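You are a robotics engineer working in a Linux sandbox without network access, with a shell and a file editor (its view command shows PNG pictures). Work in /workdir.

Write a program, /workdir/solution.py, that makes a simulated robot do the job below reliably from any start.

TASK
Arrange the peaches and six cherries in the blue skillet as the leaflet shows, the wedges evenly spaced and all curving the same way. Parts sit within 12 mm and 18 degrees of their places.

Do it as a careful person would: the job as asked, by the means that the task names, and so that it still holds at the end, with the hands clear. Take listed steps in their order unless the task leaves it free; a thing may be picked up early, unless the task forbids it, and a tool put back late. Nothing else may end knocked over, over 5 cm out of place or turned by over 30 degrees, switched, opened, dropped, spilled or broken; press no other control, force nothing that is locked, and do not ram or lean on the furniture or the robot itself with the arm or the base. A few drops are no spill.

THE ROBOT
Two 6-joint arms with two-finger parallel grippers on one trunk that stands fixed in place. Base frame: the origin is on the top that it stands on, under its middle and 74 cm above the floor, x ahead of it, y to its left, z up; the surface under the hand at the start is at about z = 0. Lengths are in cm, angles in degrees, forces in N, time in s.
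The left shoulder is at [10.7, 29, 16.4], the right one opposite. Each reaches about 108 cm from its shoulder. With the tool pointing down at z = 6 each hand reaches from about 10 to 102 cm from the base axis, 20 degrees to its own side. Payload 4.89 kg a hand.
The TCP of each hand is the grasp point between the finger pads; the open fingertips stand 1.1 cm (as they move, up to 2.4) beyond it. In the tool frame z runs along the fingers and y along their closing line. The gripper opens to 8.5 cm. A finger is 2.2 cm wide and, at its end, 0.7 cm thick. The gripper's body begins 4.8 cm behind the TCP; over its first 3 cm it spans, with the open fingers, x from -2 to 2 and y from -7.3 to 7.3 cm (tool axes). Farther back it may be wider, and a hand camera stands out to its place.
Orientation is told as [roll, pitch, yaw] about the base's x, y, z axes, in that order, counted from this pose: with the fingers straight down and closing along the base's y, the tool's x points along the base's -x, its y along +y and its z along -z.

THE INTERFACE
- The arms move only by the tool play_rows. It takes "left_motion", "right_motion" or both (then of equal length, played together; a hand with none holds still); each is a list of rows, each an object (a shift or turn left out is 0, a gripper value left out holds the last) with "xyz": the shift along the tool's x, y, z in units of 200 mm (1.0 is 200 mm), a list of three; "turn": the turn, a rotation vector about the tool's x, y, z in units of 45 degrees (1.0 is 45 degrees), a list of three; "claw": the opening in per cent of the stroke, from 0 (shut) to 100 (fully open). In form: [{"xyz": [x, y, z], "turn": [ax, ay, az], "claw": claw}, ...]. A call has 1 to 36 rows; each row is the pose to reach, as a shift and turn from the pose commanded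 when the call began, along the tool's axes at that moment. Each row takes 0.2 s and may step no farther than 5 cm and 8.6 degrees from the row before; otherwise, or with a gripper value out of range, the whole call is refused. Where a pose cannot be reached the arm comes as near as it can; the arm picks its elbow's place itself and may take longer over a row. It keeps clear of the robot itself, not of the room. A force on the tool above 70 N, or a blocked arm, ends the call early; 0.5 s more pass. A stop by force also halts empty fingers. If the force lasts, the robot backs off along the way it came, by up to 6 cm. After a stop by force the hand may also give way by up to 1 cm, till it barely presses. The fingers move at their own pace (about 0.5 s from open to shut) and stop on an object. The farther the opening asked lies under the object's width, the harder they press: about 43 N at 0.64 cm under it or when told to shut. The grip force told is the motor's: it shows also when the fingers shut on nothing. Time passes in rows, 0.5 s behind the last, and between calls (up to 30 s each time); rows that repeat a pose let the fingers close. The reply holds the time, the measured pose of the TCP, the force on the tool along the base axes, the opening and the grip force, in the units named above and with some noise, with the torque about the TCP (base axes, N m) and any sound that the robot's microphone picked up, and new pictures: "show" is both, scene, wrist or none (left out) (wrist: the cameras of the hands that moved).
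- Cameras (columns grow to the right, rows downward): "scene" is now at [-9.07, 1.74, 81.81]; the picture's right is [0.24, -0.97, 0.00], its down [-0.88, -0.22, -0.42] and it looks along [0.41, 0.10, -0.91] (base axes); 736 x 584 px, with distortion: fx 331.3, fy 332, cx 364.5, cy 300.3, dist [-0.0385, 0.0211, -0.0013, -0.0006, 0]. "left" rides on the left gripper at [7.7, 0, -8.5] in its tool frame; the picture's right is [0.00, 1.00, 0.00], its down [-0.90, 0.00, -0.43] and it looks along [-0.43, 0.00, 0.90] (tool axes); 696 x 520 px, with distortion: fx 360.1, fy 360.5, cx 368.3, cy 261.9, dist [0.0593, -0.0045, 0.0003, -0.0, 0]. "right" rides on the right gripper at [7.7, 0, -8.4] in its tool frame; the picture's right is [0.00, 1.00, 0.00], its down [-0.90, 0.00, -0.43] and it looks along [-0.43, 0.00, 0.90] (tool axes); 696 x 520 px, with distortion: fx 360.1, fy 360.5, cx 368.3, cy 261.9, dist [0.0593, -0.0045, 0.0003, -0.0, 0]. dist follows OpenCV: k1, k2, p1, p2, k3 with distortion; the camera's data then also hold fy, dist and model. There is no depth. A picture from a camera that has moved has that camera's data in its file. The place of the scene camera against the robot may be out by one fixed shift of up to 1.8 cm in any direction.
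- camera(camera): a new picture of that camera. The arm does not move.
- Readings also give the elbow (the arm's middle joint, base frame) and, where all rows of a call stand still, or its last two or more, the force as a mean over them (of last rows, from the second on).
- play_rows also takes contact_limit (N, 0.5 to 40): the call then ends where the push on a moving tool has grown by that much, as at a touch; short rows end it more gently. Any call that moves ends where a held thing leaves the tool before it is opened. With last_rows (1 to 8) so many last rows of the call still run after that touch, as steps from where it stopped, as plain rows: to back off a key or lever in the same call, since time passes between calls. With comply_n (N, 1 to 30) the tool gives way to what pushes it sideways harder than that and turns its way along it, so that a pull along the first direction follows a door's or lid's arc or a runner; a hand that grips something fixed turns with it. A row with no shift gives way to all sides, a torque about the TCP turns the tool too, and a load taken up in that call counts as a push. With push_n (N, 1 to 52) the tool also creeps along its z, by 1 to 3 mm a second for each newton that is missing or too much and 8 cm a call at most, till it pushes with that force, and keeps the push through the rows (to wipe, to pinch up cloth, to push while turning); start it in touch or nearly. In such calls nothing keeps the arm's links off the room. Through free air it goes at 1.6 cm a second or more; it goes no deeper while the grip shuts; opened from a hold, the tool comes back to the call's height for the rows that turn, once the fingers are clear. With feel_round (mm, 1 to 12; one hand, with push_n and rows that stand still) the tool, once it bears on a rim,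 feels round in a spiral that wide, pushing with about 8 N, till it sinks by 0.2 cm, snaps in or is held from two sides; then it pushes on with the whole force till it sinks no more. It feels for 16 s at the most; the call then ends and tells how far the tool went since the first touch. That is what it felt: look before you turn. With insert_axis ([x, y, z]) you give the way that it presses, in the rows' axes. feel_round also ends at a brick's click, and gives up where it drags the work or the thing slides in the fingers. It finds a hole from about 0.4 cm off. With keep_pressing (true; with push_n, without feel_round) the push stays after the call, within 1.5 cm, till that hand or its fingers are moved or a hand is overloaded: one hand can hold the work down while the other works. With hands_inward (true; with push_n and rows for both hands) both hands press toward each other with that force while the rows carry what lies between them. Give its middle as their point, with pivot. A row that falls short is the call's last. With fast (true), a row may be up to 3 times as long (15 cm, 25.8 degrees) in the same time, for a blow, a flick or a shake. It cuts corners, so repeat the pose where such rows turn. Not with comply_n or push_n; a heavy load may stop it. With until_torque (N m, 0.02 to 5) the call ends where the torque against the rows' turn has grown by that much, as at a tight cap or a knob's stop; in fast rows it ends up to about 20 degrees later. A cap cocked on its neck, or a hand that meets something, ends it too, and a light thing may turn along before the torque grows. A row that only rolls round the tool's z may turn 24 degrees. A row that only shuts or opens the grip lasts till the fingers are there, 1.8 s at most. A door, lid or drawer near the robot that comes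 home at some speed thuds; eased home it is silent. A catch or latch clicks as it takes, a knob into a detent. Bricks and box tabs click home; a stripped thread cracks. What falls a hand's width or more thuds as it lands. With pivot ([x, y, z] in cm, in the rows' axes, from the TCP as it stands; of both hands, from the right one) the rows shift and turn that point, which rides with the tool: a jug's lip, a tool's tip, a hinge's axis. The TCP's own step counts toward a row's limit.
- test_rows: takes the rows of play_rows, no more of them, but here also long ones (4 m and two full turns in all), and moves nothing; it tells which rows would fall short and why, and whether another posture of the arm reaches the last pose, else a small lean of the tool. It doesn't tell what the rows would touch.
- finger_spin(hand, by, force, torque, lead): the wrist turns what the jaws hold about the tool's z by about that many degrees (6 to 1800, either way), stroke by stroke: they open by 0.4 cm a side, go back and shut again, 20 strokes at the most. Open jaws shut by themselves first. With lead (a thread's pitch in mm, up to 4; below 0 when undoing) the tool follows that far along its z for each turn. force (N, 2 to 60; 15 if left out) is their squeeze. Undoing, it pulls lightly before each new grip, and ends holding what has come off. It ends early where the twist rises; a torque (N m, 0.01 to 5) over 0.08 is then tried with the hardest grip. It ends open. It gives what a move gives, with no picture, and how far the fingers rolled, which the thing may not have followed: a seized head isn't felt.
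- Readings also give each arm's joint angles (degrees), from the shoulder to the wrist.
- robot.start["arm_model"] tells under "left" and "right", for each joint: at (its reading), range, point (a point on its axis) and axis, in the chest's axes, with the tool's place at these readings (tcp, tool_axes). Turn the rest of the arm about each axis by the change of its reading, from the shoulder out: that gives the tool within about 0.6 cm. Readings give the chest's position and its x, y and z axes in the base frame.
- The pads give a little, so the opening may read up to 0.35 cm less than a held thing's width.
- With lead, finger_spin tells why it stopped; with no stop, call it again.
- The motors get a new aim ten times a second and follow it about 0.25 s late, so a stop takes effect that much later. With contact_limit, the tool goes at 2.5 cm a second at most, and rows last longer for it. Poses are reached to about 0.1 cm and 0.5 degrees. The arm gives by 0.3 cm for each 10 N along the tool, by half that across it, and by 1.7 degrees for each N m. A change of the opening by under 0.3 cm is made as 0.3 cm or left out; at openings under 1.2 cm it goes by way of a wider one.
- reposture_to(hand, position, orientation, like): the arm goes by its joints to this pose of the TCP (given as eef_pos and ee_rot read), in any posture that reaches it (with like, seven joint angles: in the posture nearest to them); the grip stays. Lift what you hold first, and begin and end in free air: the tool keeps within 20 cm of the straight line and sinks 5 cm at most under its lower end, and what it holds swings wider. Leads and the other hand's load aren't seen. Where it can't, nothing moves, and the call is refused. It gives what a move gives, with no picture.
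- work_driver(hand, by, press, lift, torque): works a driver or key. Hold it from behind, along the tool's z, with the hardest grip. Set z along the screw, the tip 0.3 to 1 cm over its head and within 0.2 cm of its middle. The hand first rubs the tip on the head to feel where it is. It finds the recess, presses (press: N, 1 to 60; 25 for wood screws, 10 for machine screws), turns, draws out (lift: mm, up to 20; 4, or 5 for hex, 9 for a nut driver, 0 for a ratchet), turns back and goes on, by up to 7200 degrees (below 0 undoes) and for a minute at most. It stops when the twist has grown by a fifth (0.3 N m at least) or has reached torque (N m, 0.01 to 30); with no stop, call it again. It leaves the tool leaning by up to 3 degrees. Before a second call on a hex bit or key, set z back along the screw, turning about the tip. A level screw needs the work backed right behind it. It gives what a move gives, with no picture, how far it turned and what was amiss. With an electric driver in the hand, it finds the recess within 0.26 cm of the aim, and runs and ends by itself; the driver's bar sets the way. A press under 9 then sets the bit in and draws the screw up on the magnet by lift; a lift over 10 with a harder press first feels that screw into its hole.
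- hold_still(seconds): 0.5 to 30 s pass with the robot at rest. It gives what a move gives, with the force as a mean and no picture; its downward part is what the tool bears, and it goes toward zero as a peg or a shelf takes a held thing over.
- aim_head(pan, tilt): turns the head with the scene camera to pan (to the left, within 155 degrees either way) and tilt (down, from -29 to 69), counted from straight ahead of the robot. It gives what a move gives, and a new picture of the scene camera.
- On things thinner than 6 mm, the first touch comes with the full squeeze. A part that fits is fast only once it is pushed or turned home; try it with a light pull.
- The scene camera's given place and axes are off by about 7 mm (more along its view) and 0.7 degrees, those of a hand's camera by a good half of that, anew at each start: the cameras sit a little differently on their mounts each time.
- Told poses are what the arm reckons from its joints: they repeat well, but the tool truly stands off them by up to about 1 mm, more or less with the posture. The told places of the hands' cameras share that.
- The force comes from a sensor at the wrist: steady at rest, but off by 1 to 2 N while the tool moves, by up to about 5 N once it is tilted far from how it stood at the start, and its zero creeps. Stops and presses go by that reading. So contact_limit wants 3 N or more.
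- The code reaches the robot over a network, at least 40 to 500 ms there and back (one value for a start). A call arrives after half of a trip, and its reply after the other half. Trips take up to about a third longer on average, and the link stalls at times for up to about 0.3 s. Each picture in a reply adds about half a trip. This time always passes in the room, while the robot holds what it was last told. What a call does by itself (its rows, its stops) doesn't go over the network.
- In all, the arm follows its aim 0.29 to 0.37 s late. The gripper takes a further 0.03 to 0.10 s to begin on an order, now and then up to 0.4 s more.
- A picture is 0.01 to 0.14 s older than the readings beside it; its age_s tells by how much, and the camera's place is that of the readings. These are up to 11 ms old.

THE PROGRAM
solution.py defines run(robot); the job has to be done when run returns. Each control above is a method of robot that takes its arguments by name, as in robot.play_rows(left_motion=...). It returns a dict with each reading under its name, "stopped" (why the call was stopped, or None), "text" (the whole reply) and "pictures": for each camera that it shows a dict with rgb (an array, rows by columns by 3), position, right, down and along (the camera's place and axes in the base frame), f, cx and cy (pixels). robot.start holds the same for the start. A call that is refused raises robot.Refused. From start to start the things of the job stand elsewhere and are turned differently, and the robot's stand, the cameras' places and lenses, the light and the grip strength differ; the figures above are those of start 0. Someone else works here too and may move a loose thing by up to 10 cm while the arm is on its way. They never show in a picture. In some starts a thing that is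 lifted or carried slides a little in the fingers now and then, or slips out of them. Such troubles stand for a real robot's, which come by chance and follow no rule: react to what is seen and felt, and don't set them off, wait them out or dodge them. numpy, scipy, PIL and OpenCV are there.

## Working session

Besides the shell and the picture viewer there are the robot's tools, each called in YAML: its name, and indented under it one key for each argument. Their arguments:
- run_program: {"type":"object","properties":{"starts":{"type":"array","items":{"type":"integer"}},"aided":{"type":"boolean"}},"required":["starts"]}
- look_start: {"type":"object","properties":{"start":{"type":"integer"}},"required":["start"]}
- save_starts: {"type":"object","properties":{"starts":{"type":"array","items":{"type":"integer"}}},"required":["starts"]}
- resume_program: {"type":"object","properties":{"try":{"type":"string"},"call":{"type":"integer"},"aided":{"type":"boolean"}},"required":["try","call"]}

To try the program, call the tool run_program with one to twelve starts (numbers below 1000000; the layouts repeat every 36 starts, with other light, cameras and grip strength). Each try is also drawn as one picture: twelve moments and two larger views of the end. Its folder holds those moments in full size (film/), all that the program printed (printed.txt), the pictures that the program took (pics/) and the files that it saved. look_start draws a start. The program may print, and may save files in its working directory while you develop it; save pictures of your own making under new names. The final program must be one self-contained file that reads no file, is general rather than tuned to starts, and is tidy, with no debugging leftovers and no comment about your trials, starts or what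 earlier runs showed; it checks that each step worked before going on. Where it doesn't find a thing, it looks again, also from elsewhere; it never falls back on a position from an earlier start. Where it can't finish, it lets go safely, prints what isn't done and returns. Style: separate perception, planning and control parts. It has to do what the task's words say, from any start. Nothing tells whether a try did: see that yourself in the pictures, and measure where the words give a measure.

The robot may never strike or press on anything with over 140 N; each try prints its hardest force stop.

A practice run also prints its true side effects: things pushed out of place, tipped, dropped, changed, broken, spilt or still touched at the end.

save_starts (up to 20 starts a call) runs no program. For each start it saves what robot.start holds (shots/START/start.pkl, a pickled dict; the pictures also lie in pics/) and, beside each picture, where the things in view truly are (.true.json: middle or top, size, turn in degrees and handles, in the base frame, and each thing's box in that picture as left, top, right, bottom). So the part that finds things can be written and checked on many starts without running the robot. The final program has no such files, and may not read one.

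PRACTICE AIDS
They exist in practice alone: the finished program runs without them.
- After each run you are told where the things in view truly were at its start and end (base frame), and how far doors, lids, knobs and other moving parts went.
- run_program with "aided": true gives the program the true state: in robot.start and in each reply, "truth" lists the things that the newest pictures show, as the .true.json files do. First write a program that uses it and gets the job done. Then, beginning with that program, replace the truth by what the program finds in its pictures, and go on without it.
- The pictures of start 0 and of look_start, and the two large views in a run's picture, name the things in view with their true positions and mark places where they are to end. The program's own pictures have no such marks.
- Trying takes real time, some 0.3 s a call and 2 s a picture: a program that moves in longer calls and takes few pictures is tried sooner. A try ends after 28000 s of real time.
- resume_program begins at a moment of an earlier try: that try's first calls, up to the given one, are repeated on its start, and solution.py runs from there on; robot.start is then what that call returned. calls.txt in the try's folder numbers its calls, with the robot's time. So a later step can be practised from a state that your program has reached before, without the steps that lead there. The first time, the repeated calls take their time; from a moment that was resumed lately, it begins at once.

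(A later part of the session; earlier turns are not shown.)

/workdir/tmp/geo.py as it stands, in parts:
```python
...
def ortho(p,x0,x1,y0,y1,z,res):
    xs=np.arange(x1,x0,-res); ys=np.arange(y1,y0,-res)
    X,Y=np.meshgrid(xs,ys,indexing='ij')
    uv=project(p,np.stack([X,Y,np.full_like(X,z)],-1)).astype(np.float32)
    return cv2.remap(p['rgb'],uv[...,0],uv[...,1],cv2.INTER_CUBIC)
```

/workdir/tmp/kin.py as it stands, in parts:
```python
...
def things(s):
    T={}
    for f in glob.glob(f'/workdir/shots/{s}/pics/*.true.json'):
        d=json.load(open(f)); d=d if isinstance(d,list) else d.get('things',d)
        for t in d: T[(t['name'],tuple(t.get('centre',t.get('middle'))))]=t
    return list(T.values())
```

View /workdir/start0/pics/000_scene.png

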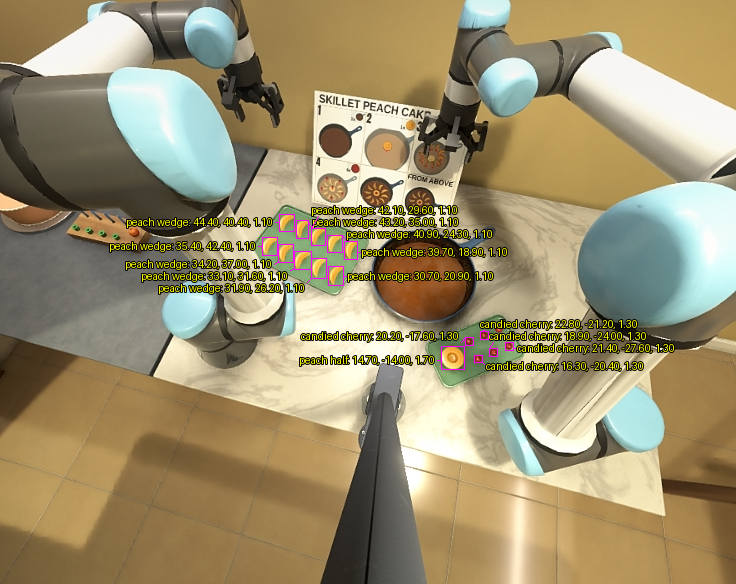

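```bash
cd /workdir && cat tmp/geo.py tmp/kin.py tmp/montage.py; cat dev/e18.py; cat dev/e24.py; ls runs/004_start0 runs/004_start0/pics; ls shots/0 shots/0/pics
```

```text
import numpy as np, cv2
def project(p, P):
    P=np.asarray(P,float); d=P-p['position']
    x=d@p['right']; y=d@p['down']; z=d@p['along']
    x=x/z; y=y/z; k1,k2,p1,p2,k3=p['dist']; r2=x*x+y*y
    k=1+k1*r2+k2*r2*r2+k3*r2**3
    xd=x*k+2*p1*x*y+p2*(r2+2*x*x); yd=y*k+p1*(r2+2*y*y)+2*p2*x*y
    return np.stack([p['f']*xd+p['cx'],p['fy']*yd+p['cy']],-1)
def ortho(p,x0,x1,y0,y1,z,res):
    xs=np.arange(x1,x0,-res); ys=np.arange(y1,y0,-res)
    X,Y=np.meshgrid(xs,ys,indexing='ij')
    uv=project(p,np.stack([X,Y,np.full_like(X,z)],-1)).astype(np.float32)
    return cv2.remap(p['rgb'],uv[...,0],uv[...,1],cv2.INTER_CUBIC)
import numpy as np, pickle, json, glob
from scipy.spatial.transform import Rotation as Rot
R0=np.diag([-1.,1,-1])
def rot_of(rpy): return Rot.from_euler('xyz',rpy,degrees=True).as_matrix()@R0
def axrot(a,t):
    K=np.array([[0,-a[2],a[1]],[a[2],0,-a[0]],[-a[1],a[0],0]])
    return np.eye(3)+np.sin(t)*K+(1-np.cos(t))*K@K
class Kin:
    J=[0,1,3,4,5,6]
    def __init__(s,start,side):
        m=start['arm_model'][side]; c=np.array(start['chest position'])
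        s.q0=np.array(m['at'])[s.J]; s.P=np.array(m['point'])[s.J]+c; s.A=np.array(m['axis'])[s.J]; s.A/=np.linalg.norm(s.A,axis=1)[:,None]
        s.tcp=np.array(m['tcp'])+c; s.R=np.array(m['tool_axes']).T; s.range=np.array(m['range'])[s.J]
    def fk(s,q):
        R=np.eye(3); t=np.zeros(3); P=[];A=[]
        for i in range(6):
            p=R@s.P[i]+t; a=R@s.A[i]; P.append(p); A.append(a)
            Q=axrot(a,np.radians(q[i]-s.q0[i])); R=Q@R; t=Q@(t-p)+p
        return R@s.tcp+t,R@s.R,np.array(P),np.array(A)
    def ik(s,p,R,q):
        q=np.array(q,float)
        for it in range(60):
            pp,RR,P,A=s.fk(q)
            e=np.r_[p-pp,30*Rot.from_matrix(R@RR.T).as_rotvec()]
            if np.linalg.norm(e)<0.01: return q
            J=np.vstack([np.cross(A,pp-P).T,30*A.T])
            d=np.degrees(np.linalg.solve(J.T@J+0.5*np.eye(6),J.T@e))
            q+=d*min(1,20/np.abs(d).max())
        return None
def things(s):
    T={}
    for f in glob.glob(f'/workdir/shots/{s}/pics/*.true.json'):
        d=json.load(open(f)); d=d if isinstance(d,list) else d.get('things',d)
        for t in d: T[(t['name'],tuple(t.get('centre',t.get('middle'))))]=t
    return list(T.values())
import cv2, numpy as np, pickle
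for cam in ['scene','left','right']:
  for g in range(3 if cam!='scene' else 6):
    n = 12 if cam!='scene' else 6
    ims=[]
    for s in range(g*n,g*n+n):
        im=pickle.load(open(f'shots/{s}/start.pkl','rb'))['pictures'][cam]['rgb'][:,:,::-1].copy()
        if cam!='scene': im=cv2.resize(im,(464,346),interpolation=cv2.INTER_AREA)
        else: im=cv2.resize(im,(662,526),interpolation=cv2.INTER_AREA)
        cv2.putText(im,str(s),(5,25),0,0.9,(0,0,255),2)
        ims.append(im)
    k=4 if cam!='scene' else 3
    cv2.imwrite(f'tmp/m_{cam}_{g}.png',np.vstack([np.hstack(ims[i:i+k]) for i in range(0,n,k)]))
def run(robot):
    L, A = Hand(robot,'left'), Hand(robot,'right')
    rng=np.random.default_rng(int(L.pose.p[0]*100))
    A.go(A.pose.raised(8), Pose(np.array([37,-48,33.]), tool_axes(0)))
    L.go(L.pose.raised(8), gap=0); print('shut', L.grip)
    L.go(*L.route(Pose(np.array([38,28,20.]), tool_axes(120)), 20), gap=6); T = L.shot()['truth']+robot.start['truth']
    W=[]
    for t in T:
        if t['name']=='peach wedge' and all(apart(t['centre'],w['centre'])>1 for w in W): W.append(t)
    W.sort(key=lambda t: -apart(t['centre'], L.kin.base))
    for i,t in enumerate(W):
        c = np.array(t['centre']); Z = turn(UP, t['yaw']); beta=(35,45)[i%2]; alpha=(25,35,45)[i%3]; cor=np.array([-1.25,0.3,0])
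        k0=np.array([0,-1.8,0])+3.22*heading(90-beta)
        path=[k0+[0.25,0.6,0]]+[cor+turn(UP,-a)@(k0-cor) for a in np.linspace(0,alpha,4)]
        found = None
        for tilt in (20,28,35):
          for du in (0,-20,20):
            for flip in (0,180):
                u=t['yaw']+du; R = tool_axes(u+90+flip, tilt, u)
                P=[pusher(R,u,6,c+Z@k,0.65) for k in path]
                qs = [L.kin.solve(x) for x in (P[0],P[-1])]
                if any(q is None or q[2]>156 or abs(q[5])>168 for q in qs): continue
                ok, txt = L.test(L.route(P[0],9)+P[-1:])
                if ok: found = (tilt,du,flip); break
            if found: break
          if found: break
        if not found: print('none', c); continue
        L.go(*L.route(P[0].raised(3),9)); L.shot()
        L.go(P[0], step=0.5, contact_limit=3); st = L.stopped
        if not st: L.go(*P[1:], step=0.4, contact_limit=4)
        st2 = L.stopped; F=L.force
        for _ in range(2):
            r = L.go(L.pose.shifted(Z@[0.3,0.3,0]), L.pose.shifted(Z@[0.3,0.3,4]))
            if not L.stopped: break
        n = near(r,c,'wedge')
        print('push',c[:2],'b',beta,'a',alpha,found,'d',Z.T@(np.array(n['centre'])-c),'dyaw',n['yaw']-t['yaw'],'tilt',n['tilt'],(st or '')[:25],'|',(st2 or '')[:25],F)
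    L.go(*L.route(Pose(np.array([38,28,20.]), tool_axes(120)), 20)); L.shot()
    L.go(*L.route(Pose(np.array([37,48,33.]), tool_axes(0)), 20))
    A.go(*A.route(Pose(np.array([28,-22,22.]), tool_axes(180)), 20), gap=0); print('shut', A.grip); T = A.shot()['truth']
    C=[t for t in T if t['name']=='candied cherry']; H=[t for t in T if t['name']=='peach half'][0]
    for t,w,h,asks in [(H,5.6,1.3,np.repeat(np.arange(5.35,4.94,-0.05),3))]+[(c,1.9,0.4,np.arange(1.34,1.66,0.02)) for c in C[:3]]:
        c=np.array(t['centre']); out=[]; found=None
        for tilt in (0,10,20,30,38):
            for d in (0,180,40,220,-40,140):
                b0=bearing(c-A.kin.base)+d; R=tool_axes(b0,tilt,b0 if d<100 else b0-180)
                a=tipped(R,w,c,0.5+h); q=A.kin.solve(a)
                if q is None or q[2]>156 or abs(q[5])>168: continue
                if A.test(A.route(a,10))[0]: found=(tilt,d); break
            if found: break
        if not found: print('none',c); continue
        a=tipped(R,w,c,0.5+(h if tilt==0 else 0.15))
        a=a.shifted(-R[:,2]*((c[2]-a.to_base([0,0,fingertip(w)])[2])/R[2,2])*[-1,-1,0]) if tilt else a
        A.go(*A.route(a.raised(3),8),gap=w+1.0); A.go(a,step=0.7)
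        for g in asks:
            A.claw(w+0.2); A.claw(g); out.append('%.2f:%.2f/%.1f'%(g,A.gap,A.grip))
        A.claw(w+0.8); A.go(a.raised(4))
        print(t['name'][-6:],found,' '.join(out))
def width(r):
    p=r['pictures']['right']; im=p['rgb'].astype(int)
    m=((im[...,0]>im[...,1]+15)&(im[...,1]>im[...,2]+25)&(im[...,0]>90)&(im[...,0]>1.8*im[...,2])).astype(np.uint8)
    n,lab,st,ce=cv2.connectedComponentsWithStats(m); k=1+np.argmax(st[1:,4]); return st[k,2]
def run(robot):
    L, A = Hand(robot,'left'), Hand(robot,'right')
    L.go(L.pose.raised(8), Pose(np.array([37,48,33.]), tool_axes(0)))
    A.go(A.pose.raised(8),gap=0); shut=A.grip
    H=[t for t in robot.start['truth'] if t['name']=='peach half'][0]; c=np.array(H['centre']); c[2]=2.75
    rng=np.random.default_rng(1)
    def close(a,g,mode):
        Z=lambda d: Pose(a.p,a.R@turn(UP,d))
        t=A.r['time']; d=g-0.33
        A.go(*[(Z(1.5*(-1)**k),d) for k in range(mode)],(Z(0.1),g),(a,g),(a,g),(a,g),(a,g))
        return A.r['time']-t
    for depth,ds,mode in ((0.7,(0,180,20,200),1),(0.7,(90,270,110,290),2)):
        found=None
        for d in ds:
            R=tool_axes(bearing(c-A.kin.base)+d)
            a=Pose(c-R[:,2]*(fingertip(5.3)-depth),R); q=A.kin.solve(a)
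            if q is None or q[2]>156 or abs(q[5])>168: continue
            if A.test(A.route(a,12))[0]: found=d; break
        if found is None: print('none'); continue
        A.go(*A.route(a.raised(3),12),gap=7.0); A.go(a,step=0.7); out=[]; w0=width(A.shot())
        for k in range(15):
            g=rng.uniform(5.03,5.12); A.claw(5.8); dt=close(a,g,mode); out.append((g,A.gap,A.grip))
            if A.grip<0.5 or A.grip>15: break
        A.claw(7); print('half',w0,width(A.shot()),shut,'mode',mode,'n',len(out),'dt %.2f'%dt,'mean',np.mean(out,0),'last',np.array(out[-1]))
    A.go(a.raised(14)); C=[t for t in A.shot()['truth']+robot.start['truth'] if t['name']=='candied cherry']; done=[]
    for t in C:
        c=np.array(t['centre'])
        if any(apart(c,d)<1 for d in done): continue
        done.append(c); mode=(1,2,5)[(len(done)+int(shut))%3]; found=None
        for tilt in (0,10,20,30):
            b0=bearing(c-A.kin.base); R=tool_axes(b0,tilt,b0); a=Pose(np.array([c[0],c[1],1.4])-R[:,2]*(fingertip(1.7)-0.3),R); q=A.kin.solve(a)
            if q[2]<156 and A.test(A.route(a,10))[0]: found=1; break
        if not found: continue
        A.go(*A.route(a.raised(3),8),gap=2.8); A.go(a,step=0.7); out=[]
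        A.claw(2.2); A.claw(1.48); firm=A.gap
        for k in range(15):
            g=firm-rng.uniform(0.05,0.12); A.claw(2.2); dt=close(a,g,mode); out.append((g,A.gap,A.grip))
            if A.grip<0.4 or A.grip>15: break
        A.claw(2.8); A.go(a.raised(4)); print('ch mode',mode,'n',len(out),'dt %.2f'%dt,'mean',np.mean(out,0),'last',np.array(out[-1]))
runs/004_start0:
calls.txt
film
film.png
log.pkl
pics
printed.txt
solution.py

runs/004_start0/pics:
000_left.json
000_left.png
000_right.json
000_right.png
000_scene.json
000_scene.png
006_right.json
006_right.png
008_right.json
008_right.png
011_right.json
011_right.png
013_right.json
013_right.png
015_right.json
015_right.png
018_right.json
018_right.png
020_right.json
020_right.png
023_right.json
023_right.png
025_right.json
025_right.png
027_left.json
027_left.png
030_left.json
030_left.png
032_left.json
032_left.png
036_left.json
036_left.png
039_scene.json
039_scene.png
shots/0:
pics
start.pkl

shots/0/pics:
000_left.json
000_left.png
000_left.true.json
000_right.json
000_right.png
000_right.true.json
000_scene.json
000_scene.png
000_scene.true.json
```

View /workdir/tmp/m_scene_0.png

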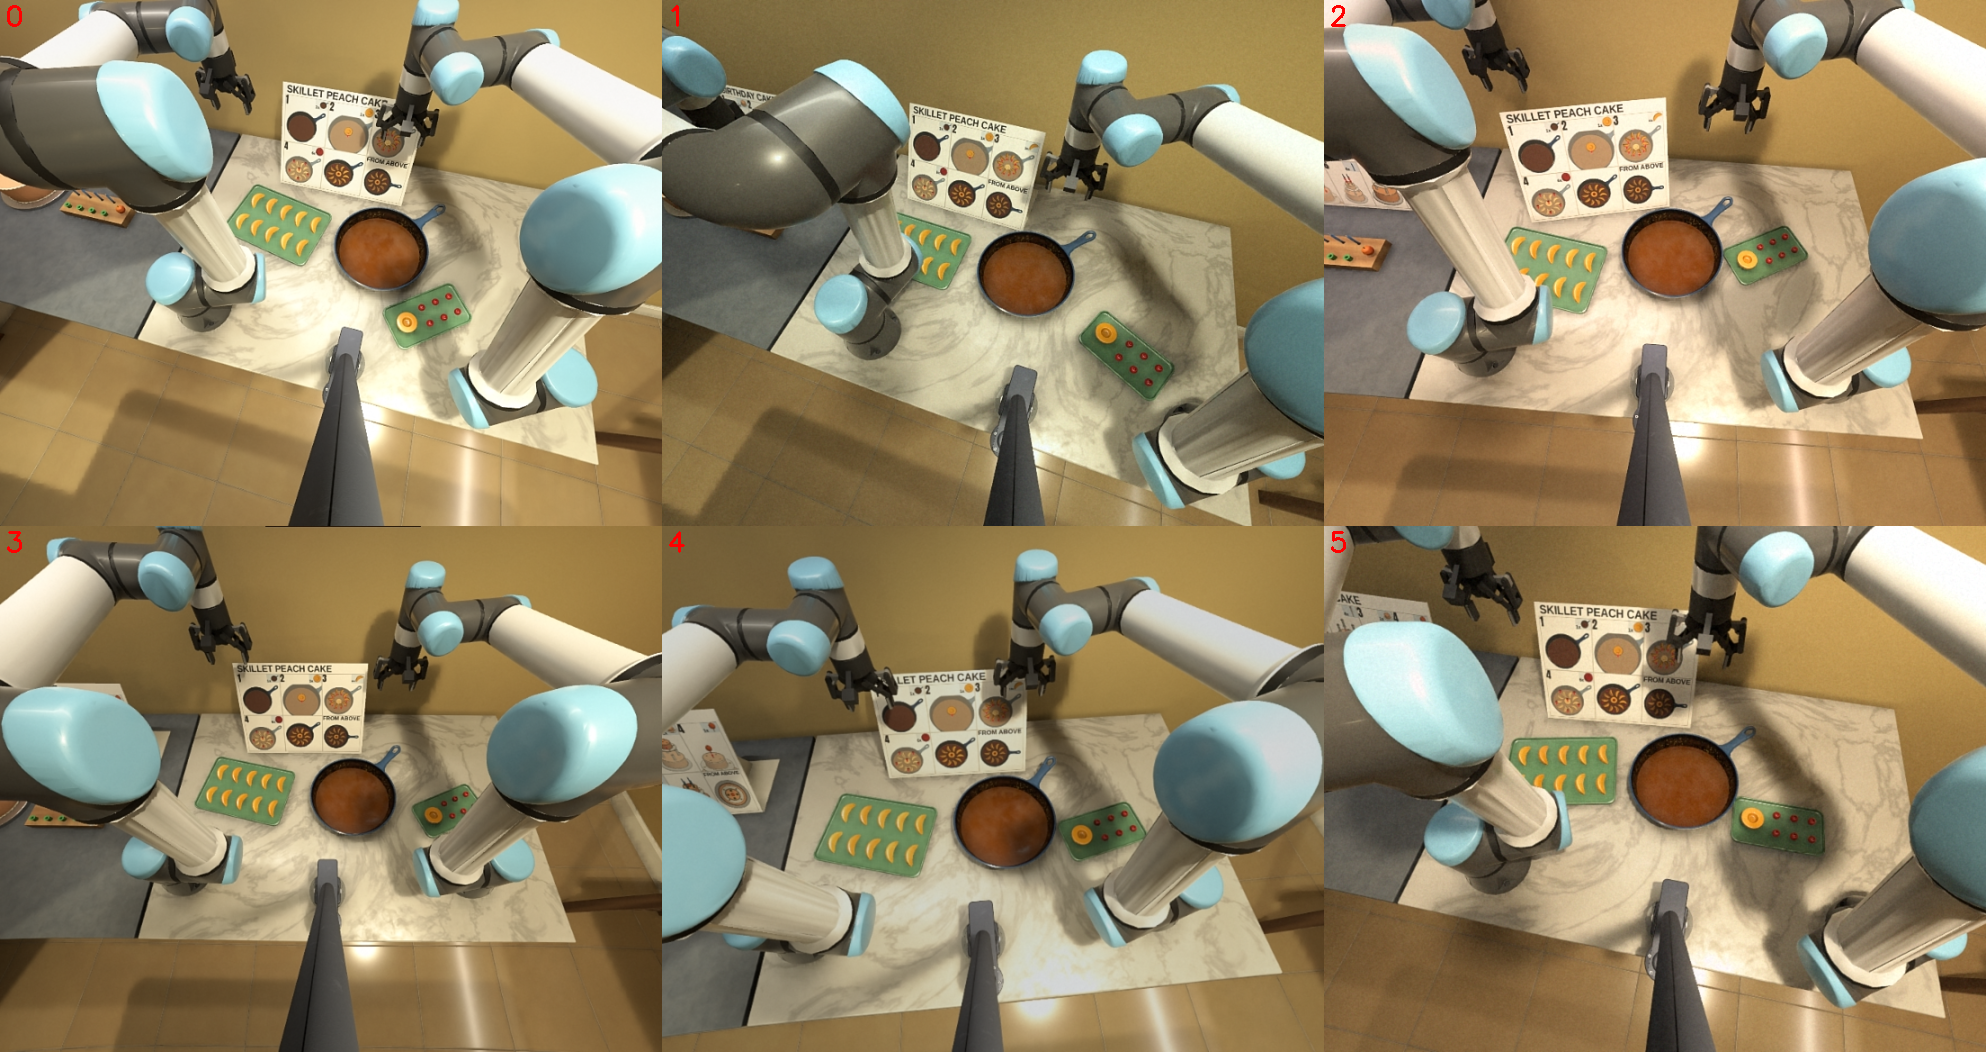

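```bash
cd /workdir && cat tmp/leaf.py; python3 -c "
import pickle
L=pickle.load(open('runs/004_start0/log.pkl','rb'))
print(type(L), list(L.keys()) if isinstance(L,dict) else [x[0] for x in L])
"
python3 - <<'E'
import cv2, numpy as np
ims=[cv2.imread(f'/workdir/runs/004_start0/pics/{n}.png') for n in ['006_right','008_right','011_right','013_right','015_right','018_right']]
cv2.imwrite('/workdir/tmp/a.png', np.vstack([np.hstack(ims[:3]),np.hstack(ims[3:])]))
E
```

```text
import sys; sys.path.insert(0,'/workdir/tmp')
from geo import *
import pickle
from scipy.optimize import minimize
L={t:r['pictures'][s] for t,s,r in pickle.load(open('runs/004_start0/log.pkl','rb'))}
def view(p,x0,yaw,lean,res,u0=-8,u1=8,v0=0,v1=14,y0=1.0):
    a=np.radians(yaw); l=np.radians(lean)
    n=np.array([np.cos(a),np.sin(a),0]); eu=np.array([np.sin(a),-np.cos(a),0]); ev=n*np.sin(l)+np.array([0,0,np.cos(l)])
    U,V=np.meshgrid(np.arange(u0,u1,res),np.arange(v1,v0,-res))
    P=np.array([x0,y0,0])+U[...,None]*eu+V[...,None]*ev
    uv=project(p,P).astype(np.float32)
    return cv2.remap(p['rgb'],uv[...,0],uv[...,1],cv2.INTER_CUBIC)
def cost(x):
    ims=[view(L[k],*x,0.08,-5,6,1,12)[...,0].astype(np.float32) for k in ('leaf1','leaf2','leaf3','skillet_hi')]
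    ims=[cv2.GaussianBlur(i,(0,0),SG) for i in ims]
    ims=[(i-i.mean())/i.std() for i in ims]
    return sum(((i-ims[1])**2).mean() for i in ims)
if __name__=='__main__':
    x=[56,0,30]
    for SG in (8,3,1):
        r=minimize(cost,x,method='Nelder-Mead',options=dict(initial_simplex=np.array(x)+np.vstack([np.zeros(3),np.diag([1,3,3])])))
        x=r.x; print(x,r.fun)
    im=view(L['leaf3'],*x,0.0125,-6,8,1,11.5)
    cv2.imwrite('tmp/a.png',im[:,:,::-1])
<class 'list'> ['skillet_hi', 'skillet_top', 'leaf1', 'leaf2', 'leaf3', 'leaf4', 'leaf_all', 'cher_hi', 'cher_lo', 'wedge_hi', 'wedge_lo', 'wedge_lo90', 'wedge_lo-90', 'scene']
```

View /workdir/tmp/a.png

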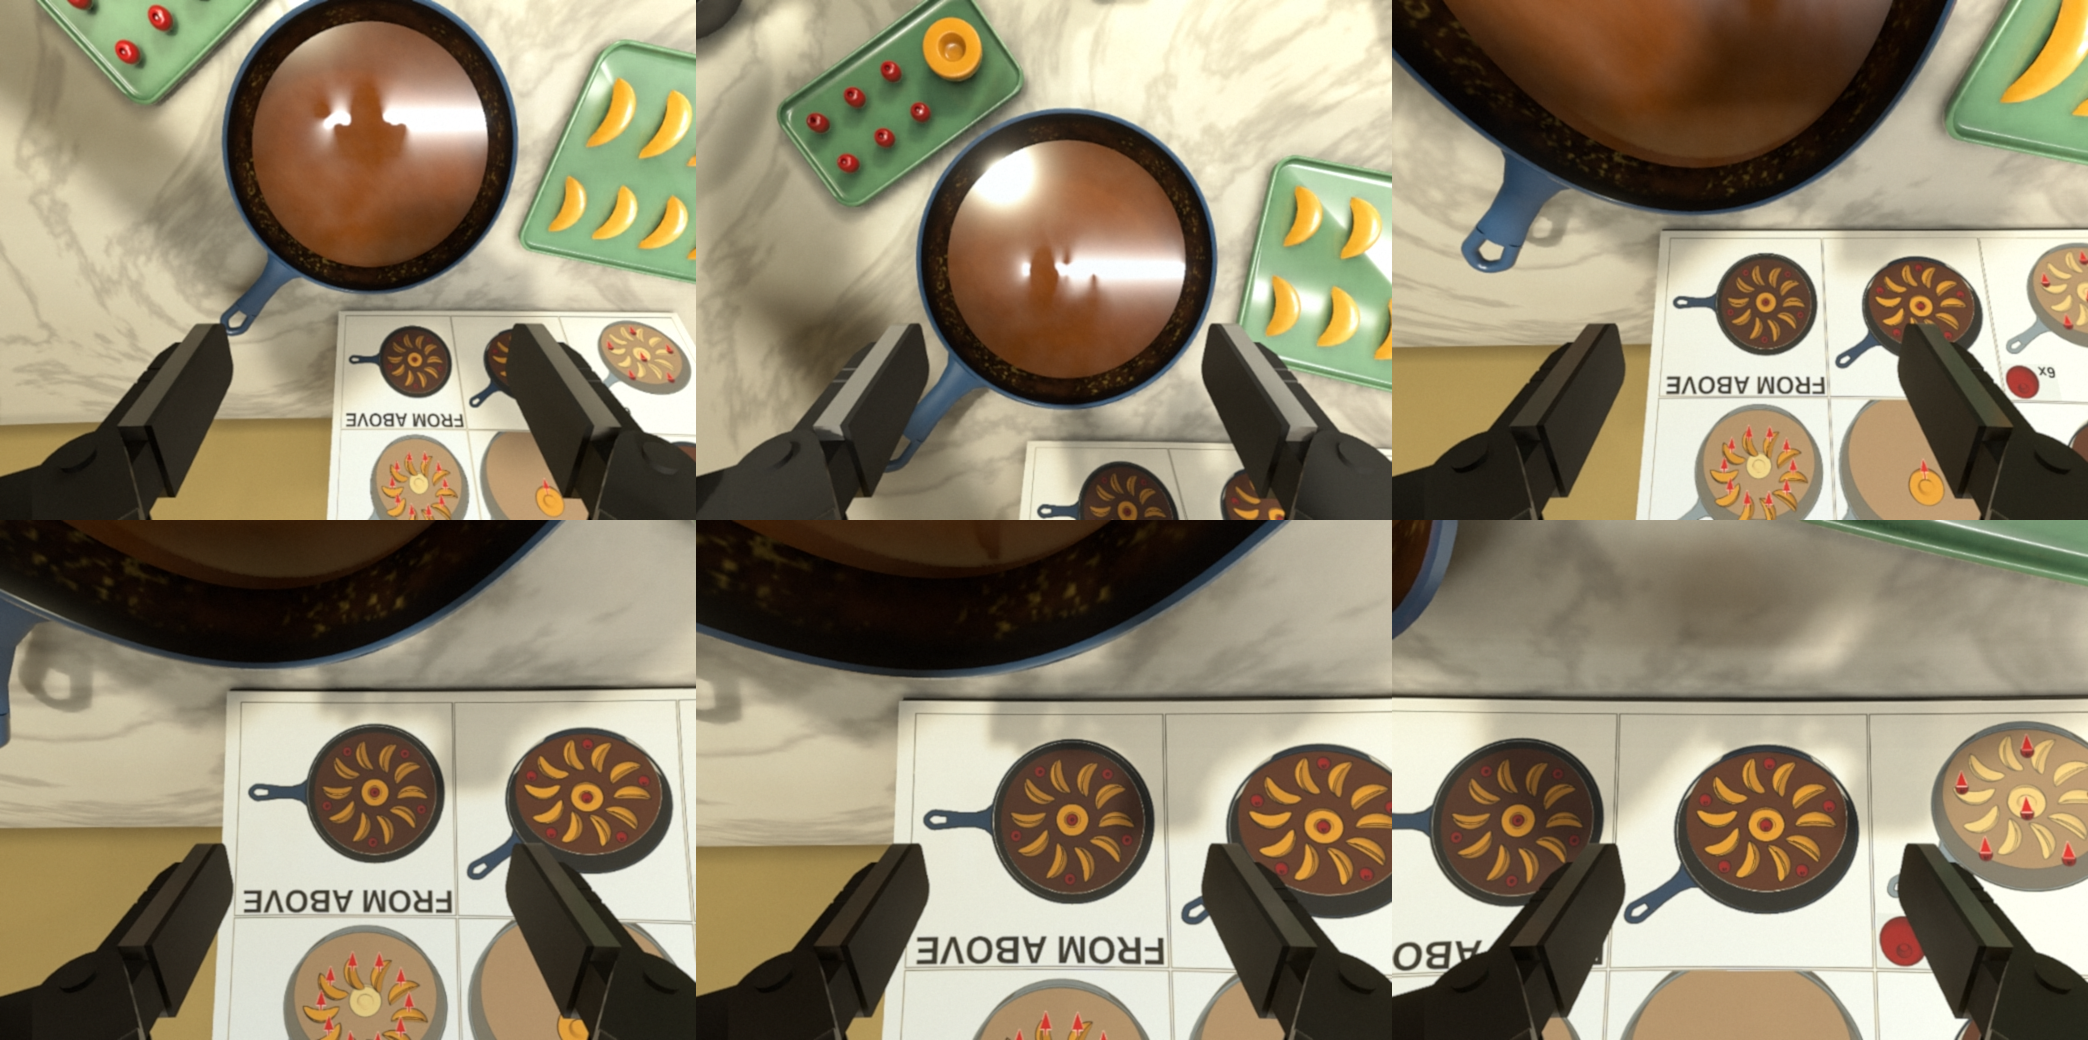

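```bash
cd /workdir && cat dev/e17.py; echo ------; cat dev/e19.py | head -60; echo -----; cat dev/e23.py; python3 - <<'E'
import pickle, sys, numpy as np
sys.path.insert(0,'tmp')
from kin import things
s=pickle.load(open('shots/0/start.pkl','rb'))
print(s['arm_model']['left'])
seen={}
for i in range(36):
    for t in things(i):
        seen.setdefault(t['name'],[]).append((i,t))
for k,v in seen.items(): print(k,len(v),v[0])
E
```

```text
def run(robot):
    L, A = Hand(robot,'left'), Hand(robot,'right')
    A.go(A.pose.raised(8), Pose(np.array([38,-57,33.]), tool_axes(0)))
    L.go(L.pose.raised(8), gap=0); print('shut', L.grip)
    L.go(*L.route(Pose(np.array([38,28,20.]), tool_axes(150)), 20)); T = L.shot()['truth']
    W = sorted([t for t in T if t['name']=='peach wedge'], key=lambda t: -apart(t['centre'], L.kin.base))
    for i,t in enumerate(W):
        c = np.array(t['centre']); Z = turn(UP, t['yaw']); mode = i%2; length = (2.0,2.8,3.4)[i%3]
        half = (0.7,1.1)[mode]
        s = c + Z@[-2.0,-1.18-half-0.5,0]; e = s + Z@[0,0.5+length,0]
        found = None
        for tilt in (0,10,20,30,38):
            for flip in (0,180):
                R = tool_axes(t['yaw']+90*mode+flip, tilt, t['yaw'])
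                a, b = tipped(R,0,s,0.75), tipped(R,0,e,0.75)
                qs = [L.kin.solve(x) for x in (a,b)]
                if any(q is None or q[2]>156 or abs(q[5])>168 for q in qs): continue
                ok, txt = L.test(L.route(a,9)+[b])
                if ok: found = (tilt,flip); break
                else: print('  no',tilt,flip,txt[:150])
            if found: break
        if not found: print('none', c); continue
        L.go(*L.route(a.raised(3),9)); L.shot()
        L.go(a, step=0.5, contact_limit=3); st = L.stopped
        L.go(b, step=0.4, contact_limit=4); st2 = L.stopped
        r = L.go(b.shifted(Z@[0,-0.4,0]), b.shifted(Z@[0,-0.4,4])); n = near(r,c,'wedge')
        print('push',c[:2],'mode',mode,'L',length,found,'d',Z.T@(np.array(n['centre'])-c),'dyaw',n['yaw']-t['yaw'],'tilt',n['tilt'],bool(st),bool(st2))
    L.go(*L.route(Pose(np.array([38,28,20.]), tool_axes(150)), 20)); L.shot()
    L.go(*L.route(Pose(np.array([38,57,33.]), tool_axes(0)), 20))
    A.go(*A.route(Pose(np.array([28,-22,22.]), tool_axes(180)), 20), gap=0); print('shut', A.grip); T = A.shot()['truth']
    C=[t for t in T if t['name']=='candied cherry']; H=[t for t in T if t['name']=='peach half'][0]
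    for t,w,h,asks in [(H,5.6,1.3,(5.1,5.0,4.9,4.8,4.7))]+[(c,1.9,0.4,o) for c,o in zip(C,((1.5,1.45,1.4),(1.35,1.3,1.25),(1.2,1.1,1.0),(0.9,0.7),(0.4,),(0,)))]:
        c=np.array(t['centre']); out=[]; found=None
        for tilt in (0,10,20,30,38):
            for d in (0,180,40,220,-40,140):
                b0=bearing(c-A.kin.base)+d; R=tool_axes(b0,tilt,b0 if d<100 else b0-180)
                a=tipped(R,w,c,0.5+h); q=A.kin.solve(a)
                if q is None or q[2]>156 or abs(q[5])>168: continue
                if A.test(A.route(a,10))[0]: found=(tilt,d); break
            if found: break
        if not found: print('none',c); continue
        for g in asks:
            a=tipped(R,w,c,0.5+(h if tilt==0 else 0.15))
            a=a.shifted(-R[:,2]*((c[2]-a.to_base([0,0,fingertip(w)])[2])/R[2,2])*[-1,-1,0]) if tilt else a
            A.go(*A.route(a.raised(3),8),gap=w+1.0); A.shot()
            A.go(a,step=0.7); A.claw(w+0.2); A.claw(g); s='%.2f:%.2f/%.1f'%(g,A.gap,A.grip)
            r=A.go(a.raised(3),step=1); n=near(r,c); s+=' up %.2f/%.1f z%.1f t%d'%(A.gap,A.grip,n['centre'][2],n['tilt'])
            A.go(a.raised(0.05),step=1); A.claw(w+0.8); r=A.go(a.raised(4)); n=near(r,c); c=np.array(n['centre'])
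            out.append(s+' end %s t%d'%(n['size'],n['tilt']))
        print(t['name'][-6:],found,' | '.join(out))
------
def width(r):
    p=r['pictures']['right']; im=p['rgb'].astype(int)
    m=((im[...,0]>im[...,1]+15)&(im[...,1]>im[...,2]+25)&(im[...,0]>90)&(im[...,0]>1.8*im[...,2])).astype(np.uint8)
    n,lab,st,ce=cv2.connectedComponentsWithStats(m); k=1+np.argmax(st[1:,4]); return st[k,2]
def wedge_pose(c,yaw,flip,gap,off,z,phi=26):
    R=tool_axes(yaw+flip,phi,yaw+90)
    return tipped(R,gap,c+turn(UP,yaw)@[0,off,0],z)
def run(robot):
    L, A = Hand(robot,'left'), Hand(robot,'right')
    rng=np.random.default_rng(int(L.pose.p[0]*100))
    L.go(L.pose.raised(8), Pose(np.array([37,48,33.]), tool_axes(0)))
    A.go(A.pose.raised(8),gap=0); shut=A.grip
    H=[t for t in robot.start['truth'] if t['name']=='peach half'][0]; c=np.array(H['centre']); found=None
    for tilt in (0,10,20,30,38):
        for d in (0,180,40,220,-40,140):
            b0=bearing(c-A.kin.base)+d; R=tool_axes(b0,tilt,b0 if d<100 else b0-180)
            a=tipped(R,5.3,c,1.3); q=A.kin.solve(a)
            if q is None or q[2]>156 or abs(q[5])>168: continue
            if A.test(A.route(a,10))[0]: found=(tilt,d); break
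        if found: break
    a=Pose(np.array([c[0],c[1],2.7])-R[:,2]*(fingertip(5.3)-1.0),R)
    A.go(*A.route(a.raised(3),12),gap=7.0); A.go(a,step=0.7); out=[width(A.shot())]
    for g in [5.1]*10+[5.0]*7+[5.2]*5:
        A.claw(5.8); A.claw(g); s='%.2f:%.2f/%.1f'%(g,A.gap,A.grip); A.claw(7); out.append(s+'w%d'%width(A.shot()))
    print('half',shut,found,*out)
    A.go(a.raised(5)); A.go(*A.route(Pose(np.array([37,-48,33.]), tool_axes(0)),20))
    L.go(*L.route(Pose(np.array([38,28,20.]), tool_axes(120)), 20), gap=3); T = L.shot()['truth']+robot.start['truth']
    W=[]
    for t in T:
        if t['name']=='peach wedge' and all(apart(t['centre'],w['centre'])>1 for w in W): W.append(t)
    for t in W:
        c=np.array(t['centre']); y=t['yaw']; out=[]
        for off in rng.permutation([-0.45,-0.2,0.2,0.45])[:2]:
            yy=y+rng.normal(0,3); cc=c+turn(UP,y)@[rng.normal(0,0.2),off,0]
            G=lambda g,z: wedge_pose(cc,yy,0,g,0.3,z)
            q=L.kin.solve(G(3,0.5))
            if q[2]>155: break
            L.go(*L.route(G(3,3.2),7),gap=3); L.shot()
            L.go(G(3,0.9),step=0.5,contact_limit=3); s='X' if L.stopped else ''
            L.go(G(3,0.2),step=0.1,contact_limit=3); z=L.pose.p[2]-G(3,0).p[2]; s+='off%.2f z%.2f/%.1f'%(off,z,L.force[2])
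            h=z+0.15
            L.go(G(3,h)); s+=' h%.2f/%.1f'%(L.pose.p[2]-G(3,z).p[2],L.force[2])
            L.go((G(3,h),2.3),(G(2.3,h),2.3),(G(1.9,h),1.9),(G(1.55,h),1.9),(G(1.55,h),1.9)); s+=' h%.2f/%.1f/%.1f'%(L.pose.p[2]-G(1.55,z).p[2],L.force[2],L.grip)
            L.claw(1.25); s+=' %.2f/%.1f/%.1f'%(L.gap,L.grip,L.force[2])
            r=L.go(G(1.55,h+0.5),G(1.55,h+3),step=1.3); n=near(r,c); s+=' up %.1f z%.1f'%(L.grip,n['centre'][2])
            L.go(G(1.55,h+0.1),step=1); L.claw(2.4); r=L.go(G(2.4,h+0.3),G(2.4,h+3)); n=near(r,c); s+=' t%d'%n['tilt']; c=np.array(n['centre']); y=n['yaw']
            out.append(s)
        if out: print(' | '.join(out))
-----
def width(r):
    p=r['pictures']['right']; im=p['rgb'].astype(int)
    m=((im[...,0]>im[...,1]+15)&(im[...,1]>im[...,2]+25)&(im[...,0]>90)&(im[...,0]>1.8*im[...,2])).astype(np.uint8)
    n,lab,st,ce=cv2.connectedComponentsWithStats(m); k=1+np.argmax(st[1:,4]); return st[k,2]
def run(robot):
    L, A = Hand(robot,'left'), Hand(robot,'right')
    L.go(L.pose.raised(8), Pose(np.array([37,48,33.]), tool_axes(0)))
    A.go(A.pose.raised(8),gap=0); shut=A.grip
    H=[t for t in robot.start['truth'] if t['name']=='peach half'][0]; c=np.array(H['centre']); c[2]=2.75
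    rng=np.random.default_rng(1)
    def close(a,g,mode):
        Z=lambda d: Pose(a.p,a.R@turn(UP,d))
        if mode==4: A.go(Z(2))
        if mode==5: A.go(a.raised(0.12))
        t=A.r['time']
        if mode==1: A.go((Z(3),g),(a,g),(Z(-3),g),(a,g))
        if mode in(3,4): A.go((a,g),(a,g),(a,g),(a,g))
        if mode==5: A.go((a.raised(0.09),g),(a.raised(0.06),g),(a.raised(0.03),g),(a,g))
        return A.r['time']-t
    for depth,ds,mode in ((0.7,(0,180,20,200),1),(0.7,(90,270,110,290),4)):
        found=None
        for d in ds:
            R=tool_axes(bearing(c-A.kin.base)+d)
            a=Pose(c-R[:,2]*(fingertip(5.3)-depth),R); q=A.kin.solve(a)
            if q is None or q[2]>156 or abs(q[5])>168: continue
            if A.test(A.route(a,12))[0]: found=d; break
        if found is None: print('none'); continue
        A.go(*A.route(a.raised(3),12),gap=7.0); A.go(a,step=0.7); out=[]
        for k in range(20):
            g=rng.uniform(4.98,5.1); A.claw(5.8); dt=close(a,g,mode); out.append((g,A.gap,A.grip))
            if A.grip<1.5 or A.grip>15: break
        A.claw(7); print('half',shut,'mode',mode,'n',len(out),'dt %.2f'%dt,'mean',np.mean(out,0),'last',np.array(out[-1]))
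    A.go(a.raised(14)); C=[t for t in A.shot()['truth']+robot.start['truth'] if t['name']=='candied cherry']; done=[]
    for t in C:
        c=np.array(t['centre'])
        if any(apart(c,d)<1 for d in done): continue
        done.append(c); mode=(1,4,3,5)[(len(done)+int(shut))%4]; found=None
        for tilt in (0,10,20,30):
            b0=bearing(c-A.kin.base); R=tool_axes(b0,tilt,b0); a=Pose(np.array([c[0],c[1],1.4])-R[:,2]*(fingertip(1.7)-0.3),R); q=A.kin.solve(a)
            if q[2]<156 and A.test(A.route(a,10))[0]: found=1; break
        if not found: continue
        A.go(*A.route(a.raised(3),8),gap=2.8); A.go(a,step=0.7); out=[]
        A.claw(2.2); A.claw(1.48); firm=A.gap
        for k in range(20):
            g=firm-rng.uniform(0.04,0.1); A.claw(2.2); dt=close(a,g,mode); out.append((g,A.gap,A.grip))
            if A.grip<0.4 or A.grip>15: break
        A.claw(2.8); A.go(a.raised(4)); print('ch mode',mode,'n',len(out),'dt %.2f'%dt,'mean',np.mean(out,0),'last',np.array(out[-1]))
{'at': [-19.81, -0.33, 0.0, 103.36, 103.18, 90.06, -19.92], 'range': [[-170.0, 170.0], [-95.0, 112.0], [0.0, 0.0], [2.0, 164.0], [-66.0, 273.0], [-170.0, 170.0], [-175.0, 175.0]], 'point': [[6.0, 42.0, 0.0], [10.68, 29.02, 0.0], [10.68, 29.02, 0.0], [6.01, 41.26, 42.5], [41.94, 54.2, 33.66], [46.24, 42.25, 33.66], [55.67, 45.66, 23.68]], 'axis': [[0.0, 0.0, -1.0], [-0.3389, 0.9408, 0.0], [0.0, 0.0, 0.0], [-0.3389, 0.9408, 0.0], [0.3389, -0.9408, 0.0], [0.9408, 0.3389, 0.0025], [-0.002, -0.0018, 1.0]], 'slides': [False, False, False, False, False, False, False], 'tcp': [55.7, 45.69, 9.48], 'tool_axes': [[-1.0, 0.0019, -0.002], [0.0019, 1.0, 0.0018], [0.002, 0.0018, -1.0]]}
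peach wedge 352 (0, {'name': 'peach wedge', 'centre': [35.4, 42.4, 1.1], 'size': [6.2, 2.6, 2.1], 'yaw': -12.0, 'tilt': 25, 'foot_top_z': [-0.4, 2.6]})
peach half 36 (0, {'name': 'peach half', 'centre': [14.7, -14.0, 1.7], 'size': [5.6, 5.6, 2.3], 'yaw': -54.0, 'tilt': 0, 'foot_top_z': [0.5, 2.8]})
candied cherry 186 (0, {'name': 'candied cherry', 'centre': [16.3, -20.4, 1.3], 'size': [1.9, 1.9, 1.7], 'yaw': -54.0, 'tilt': 0, 'foot_top_z': [0.5, 2.2]})
blue skillet 1 (30, {'name': 'blue skillet', 'centre': [39.2, -6.9, 3.0], 'size': [39.5, 27.4, 5.9], 'yaw': -42.0, 'tilt': 0, 'foot_top_z': [0.0, 5.9], 'handles': [[49.4, -16.0, 4.6]]})
peach cake leaflet 1 (34, {'name': 'peach cake leaflet', 'centre': [59.9, 14.6, 13.3], 'size': [42.0, 19.3, 26.5], 'yaw': -89.0, 'tilt': 0, 'foot_top_z': [0.0, 26.5], 'box': [-7, 154, 523, 470]})
```

```bash
cd /workdir && cat runs/004_start0/pics/008_right.json; echo; python3 - <<'E'
import pickle, sys, numpy as np, cv2
sys.path.insert(0,'tmp')
from geo import *
s=pickle.load(open('shots/0/start.pkl','rb'))
print({k:(v if k!='rgb' else v.shape) for k,v in s['pictures']['left'].items()})
print([k for k in s])
ims=[]
for i in range(36):
    p=pickle.load(open(f'shots/{i}/start.pkl','rb'))['pictures']['scene']
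    im=ortho(p,0,80,-55,60,3,0.36)[:,:,::-1].copy()
    cv2.putText(im,str(i),(5,25),0,0.8,(0,0,255),2); ims.append(im)
cv2.imwrite('tmp/a.png',np.vstack([np.hstack(ims[i:i+6]) for i in range(0,36,6)]))
E
```

```text
{"position": [34.67, -2.9, 38.96], "right": [0.0002, 1.0, -0.0013], "down": [1.0, -0.0001, 0.0069], "along": [0.0069, -0.0013, -1.0], "f": 360.1, "cx": 368.3, "cy": 261.9, "fy": 360.5, "dist": [0.0593, -0.0045, 0.0003, -0.0, 0], "model": "radial", "age_s": 0.045}
{'position': array([48.07, 45.66, 34.25]), 'right': array([0.0034, 1.    , 0.0022]), 'down': array([ 0.9018, -0.004 ,  0.4321]), 'along': array([ 4.321e-01,  5.000e-04, -9.018e-01]), 'f': 360.1, 'cx': 368.3, 'cy': 261.9, 'fy': 360.5, 'dist': array([ 0.0593, -0.0045,  0.0003, -0.    ,  0.    ]), 'model': 'radial', 'age_s': 0.051, 'rgb': (520, 696, 3)}
['stopped', 'text', 'time', 'left_eef_pos', 'left_ee_rot', 'left_wrist_force', 'left_wrist_torque', 'left_finger_gap', 'left_gripper_force', 'left_joint angles', 'left_elbow', 'right_eef_pos', 'right_ee_rot', 'right_wrist_force', 'right_wrist_torque', 'right_finger_gap', 'right_gripper_force', 'right_joint angles', 'right_elbow', 'chest position', 'chest axes', 'head pan, tilt', 'pictures', 'arm_model']
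```

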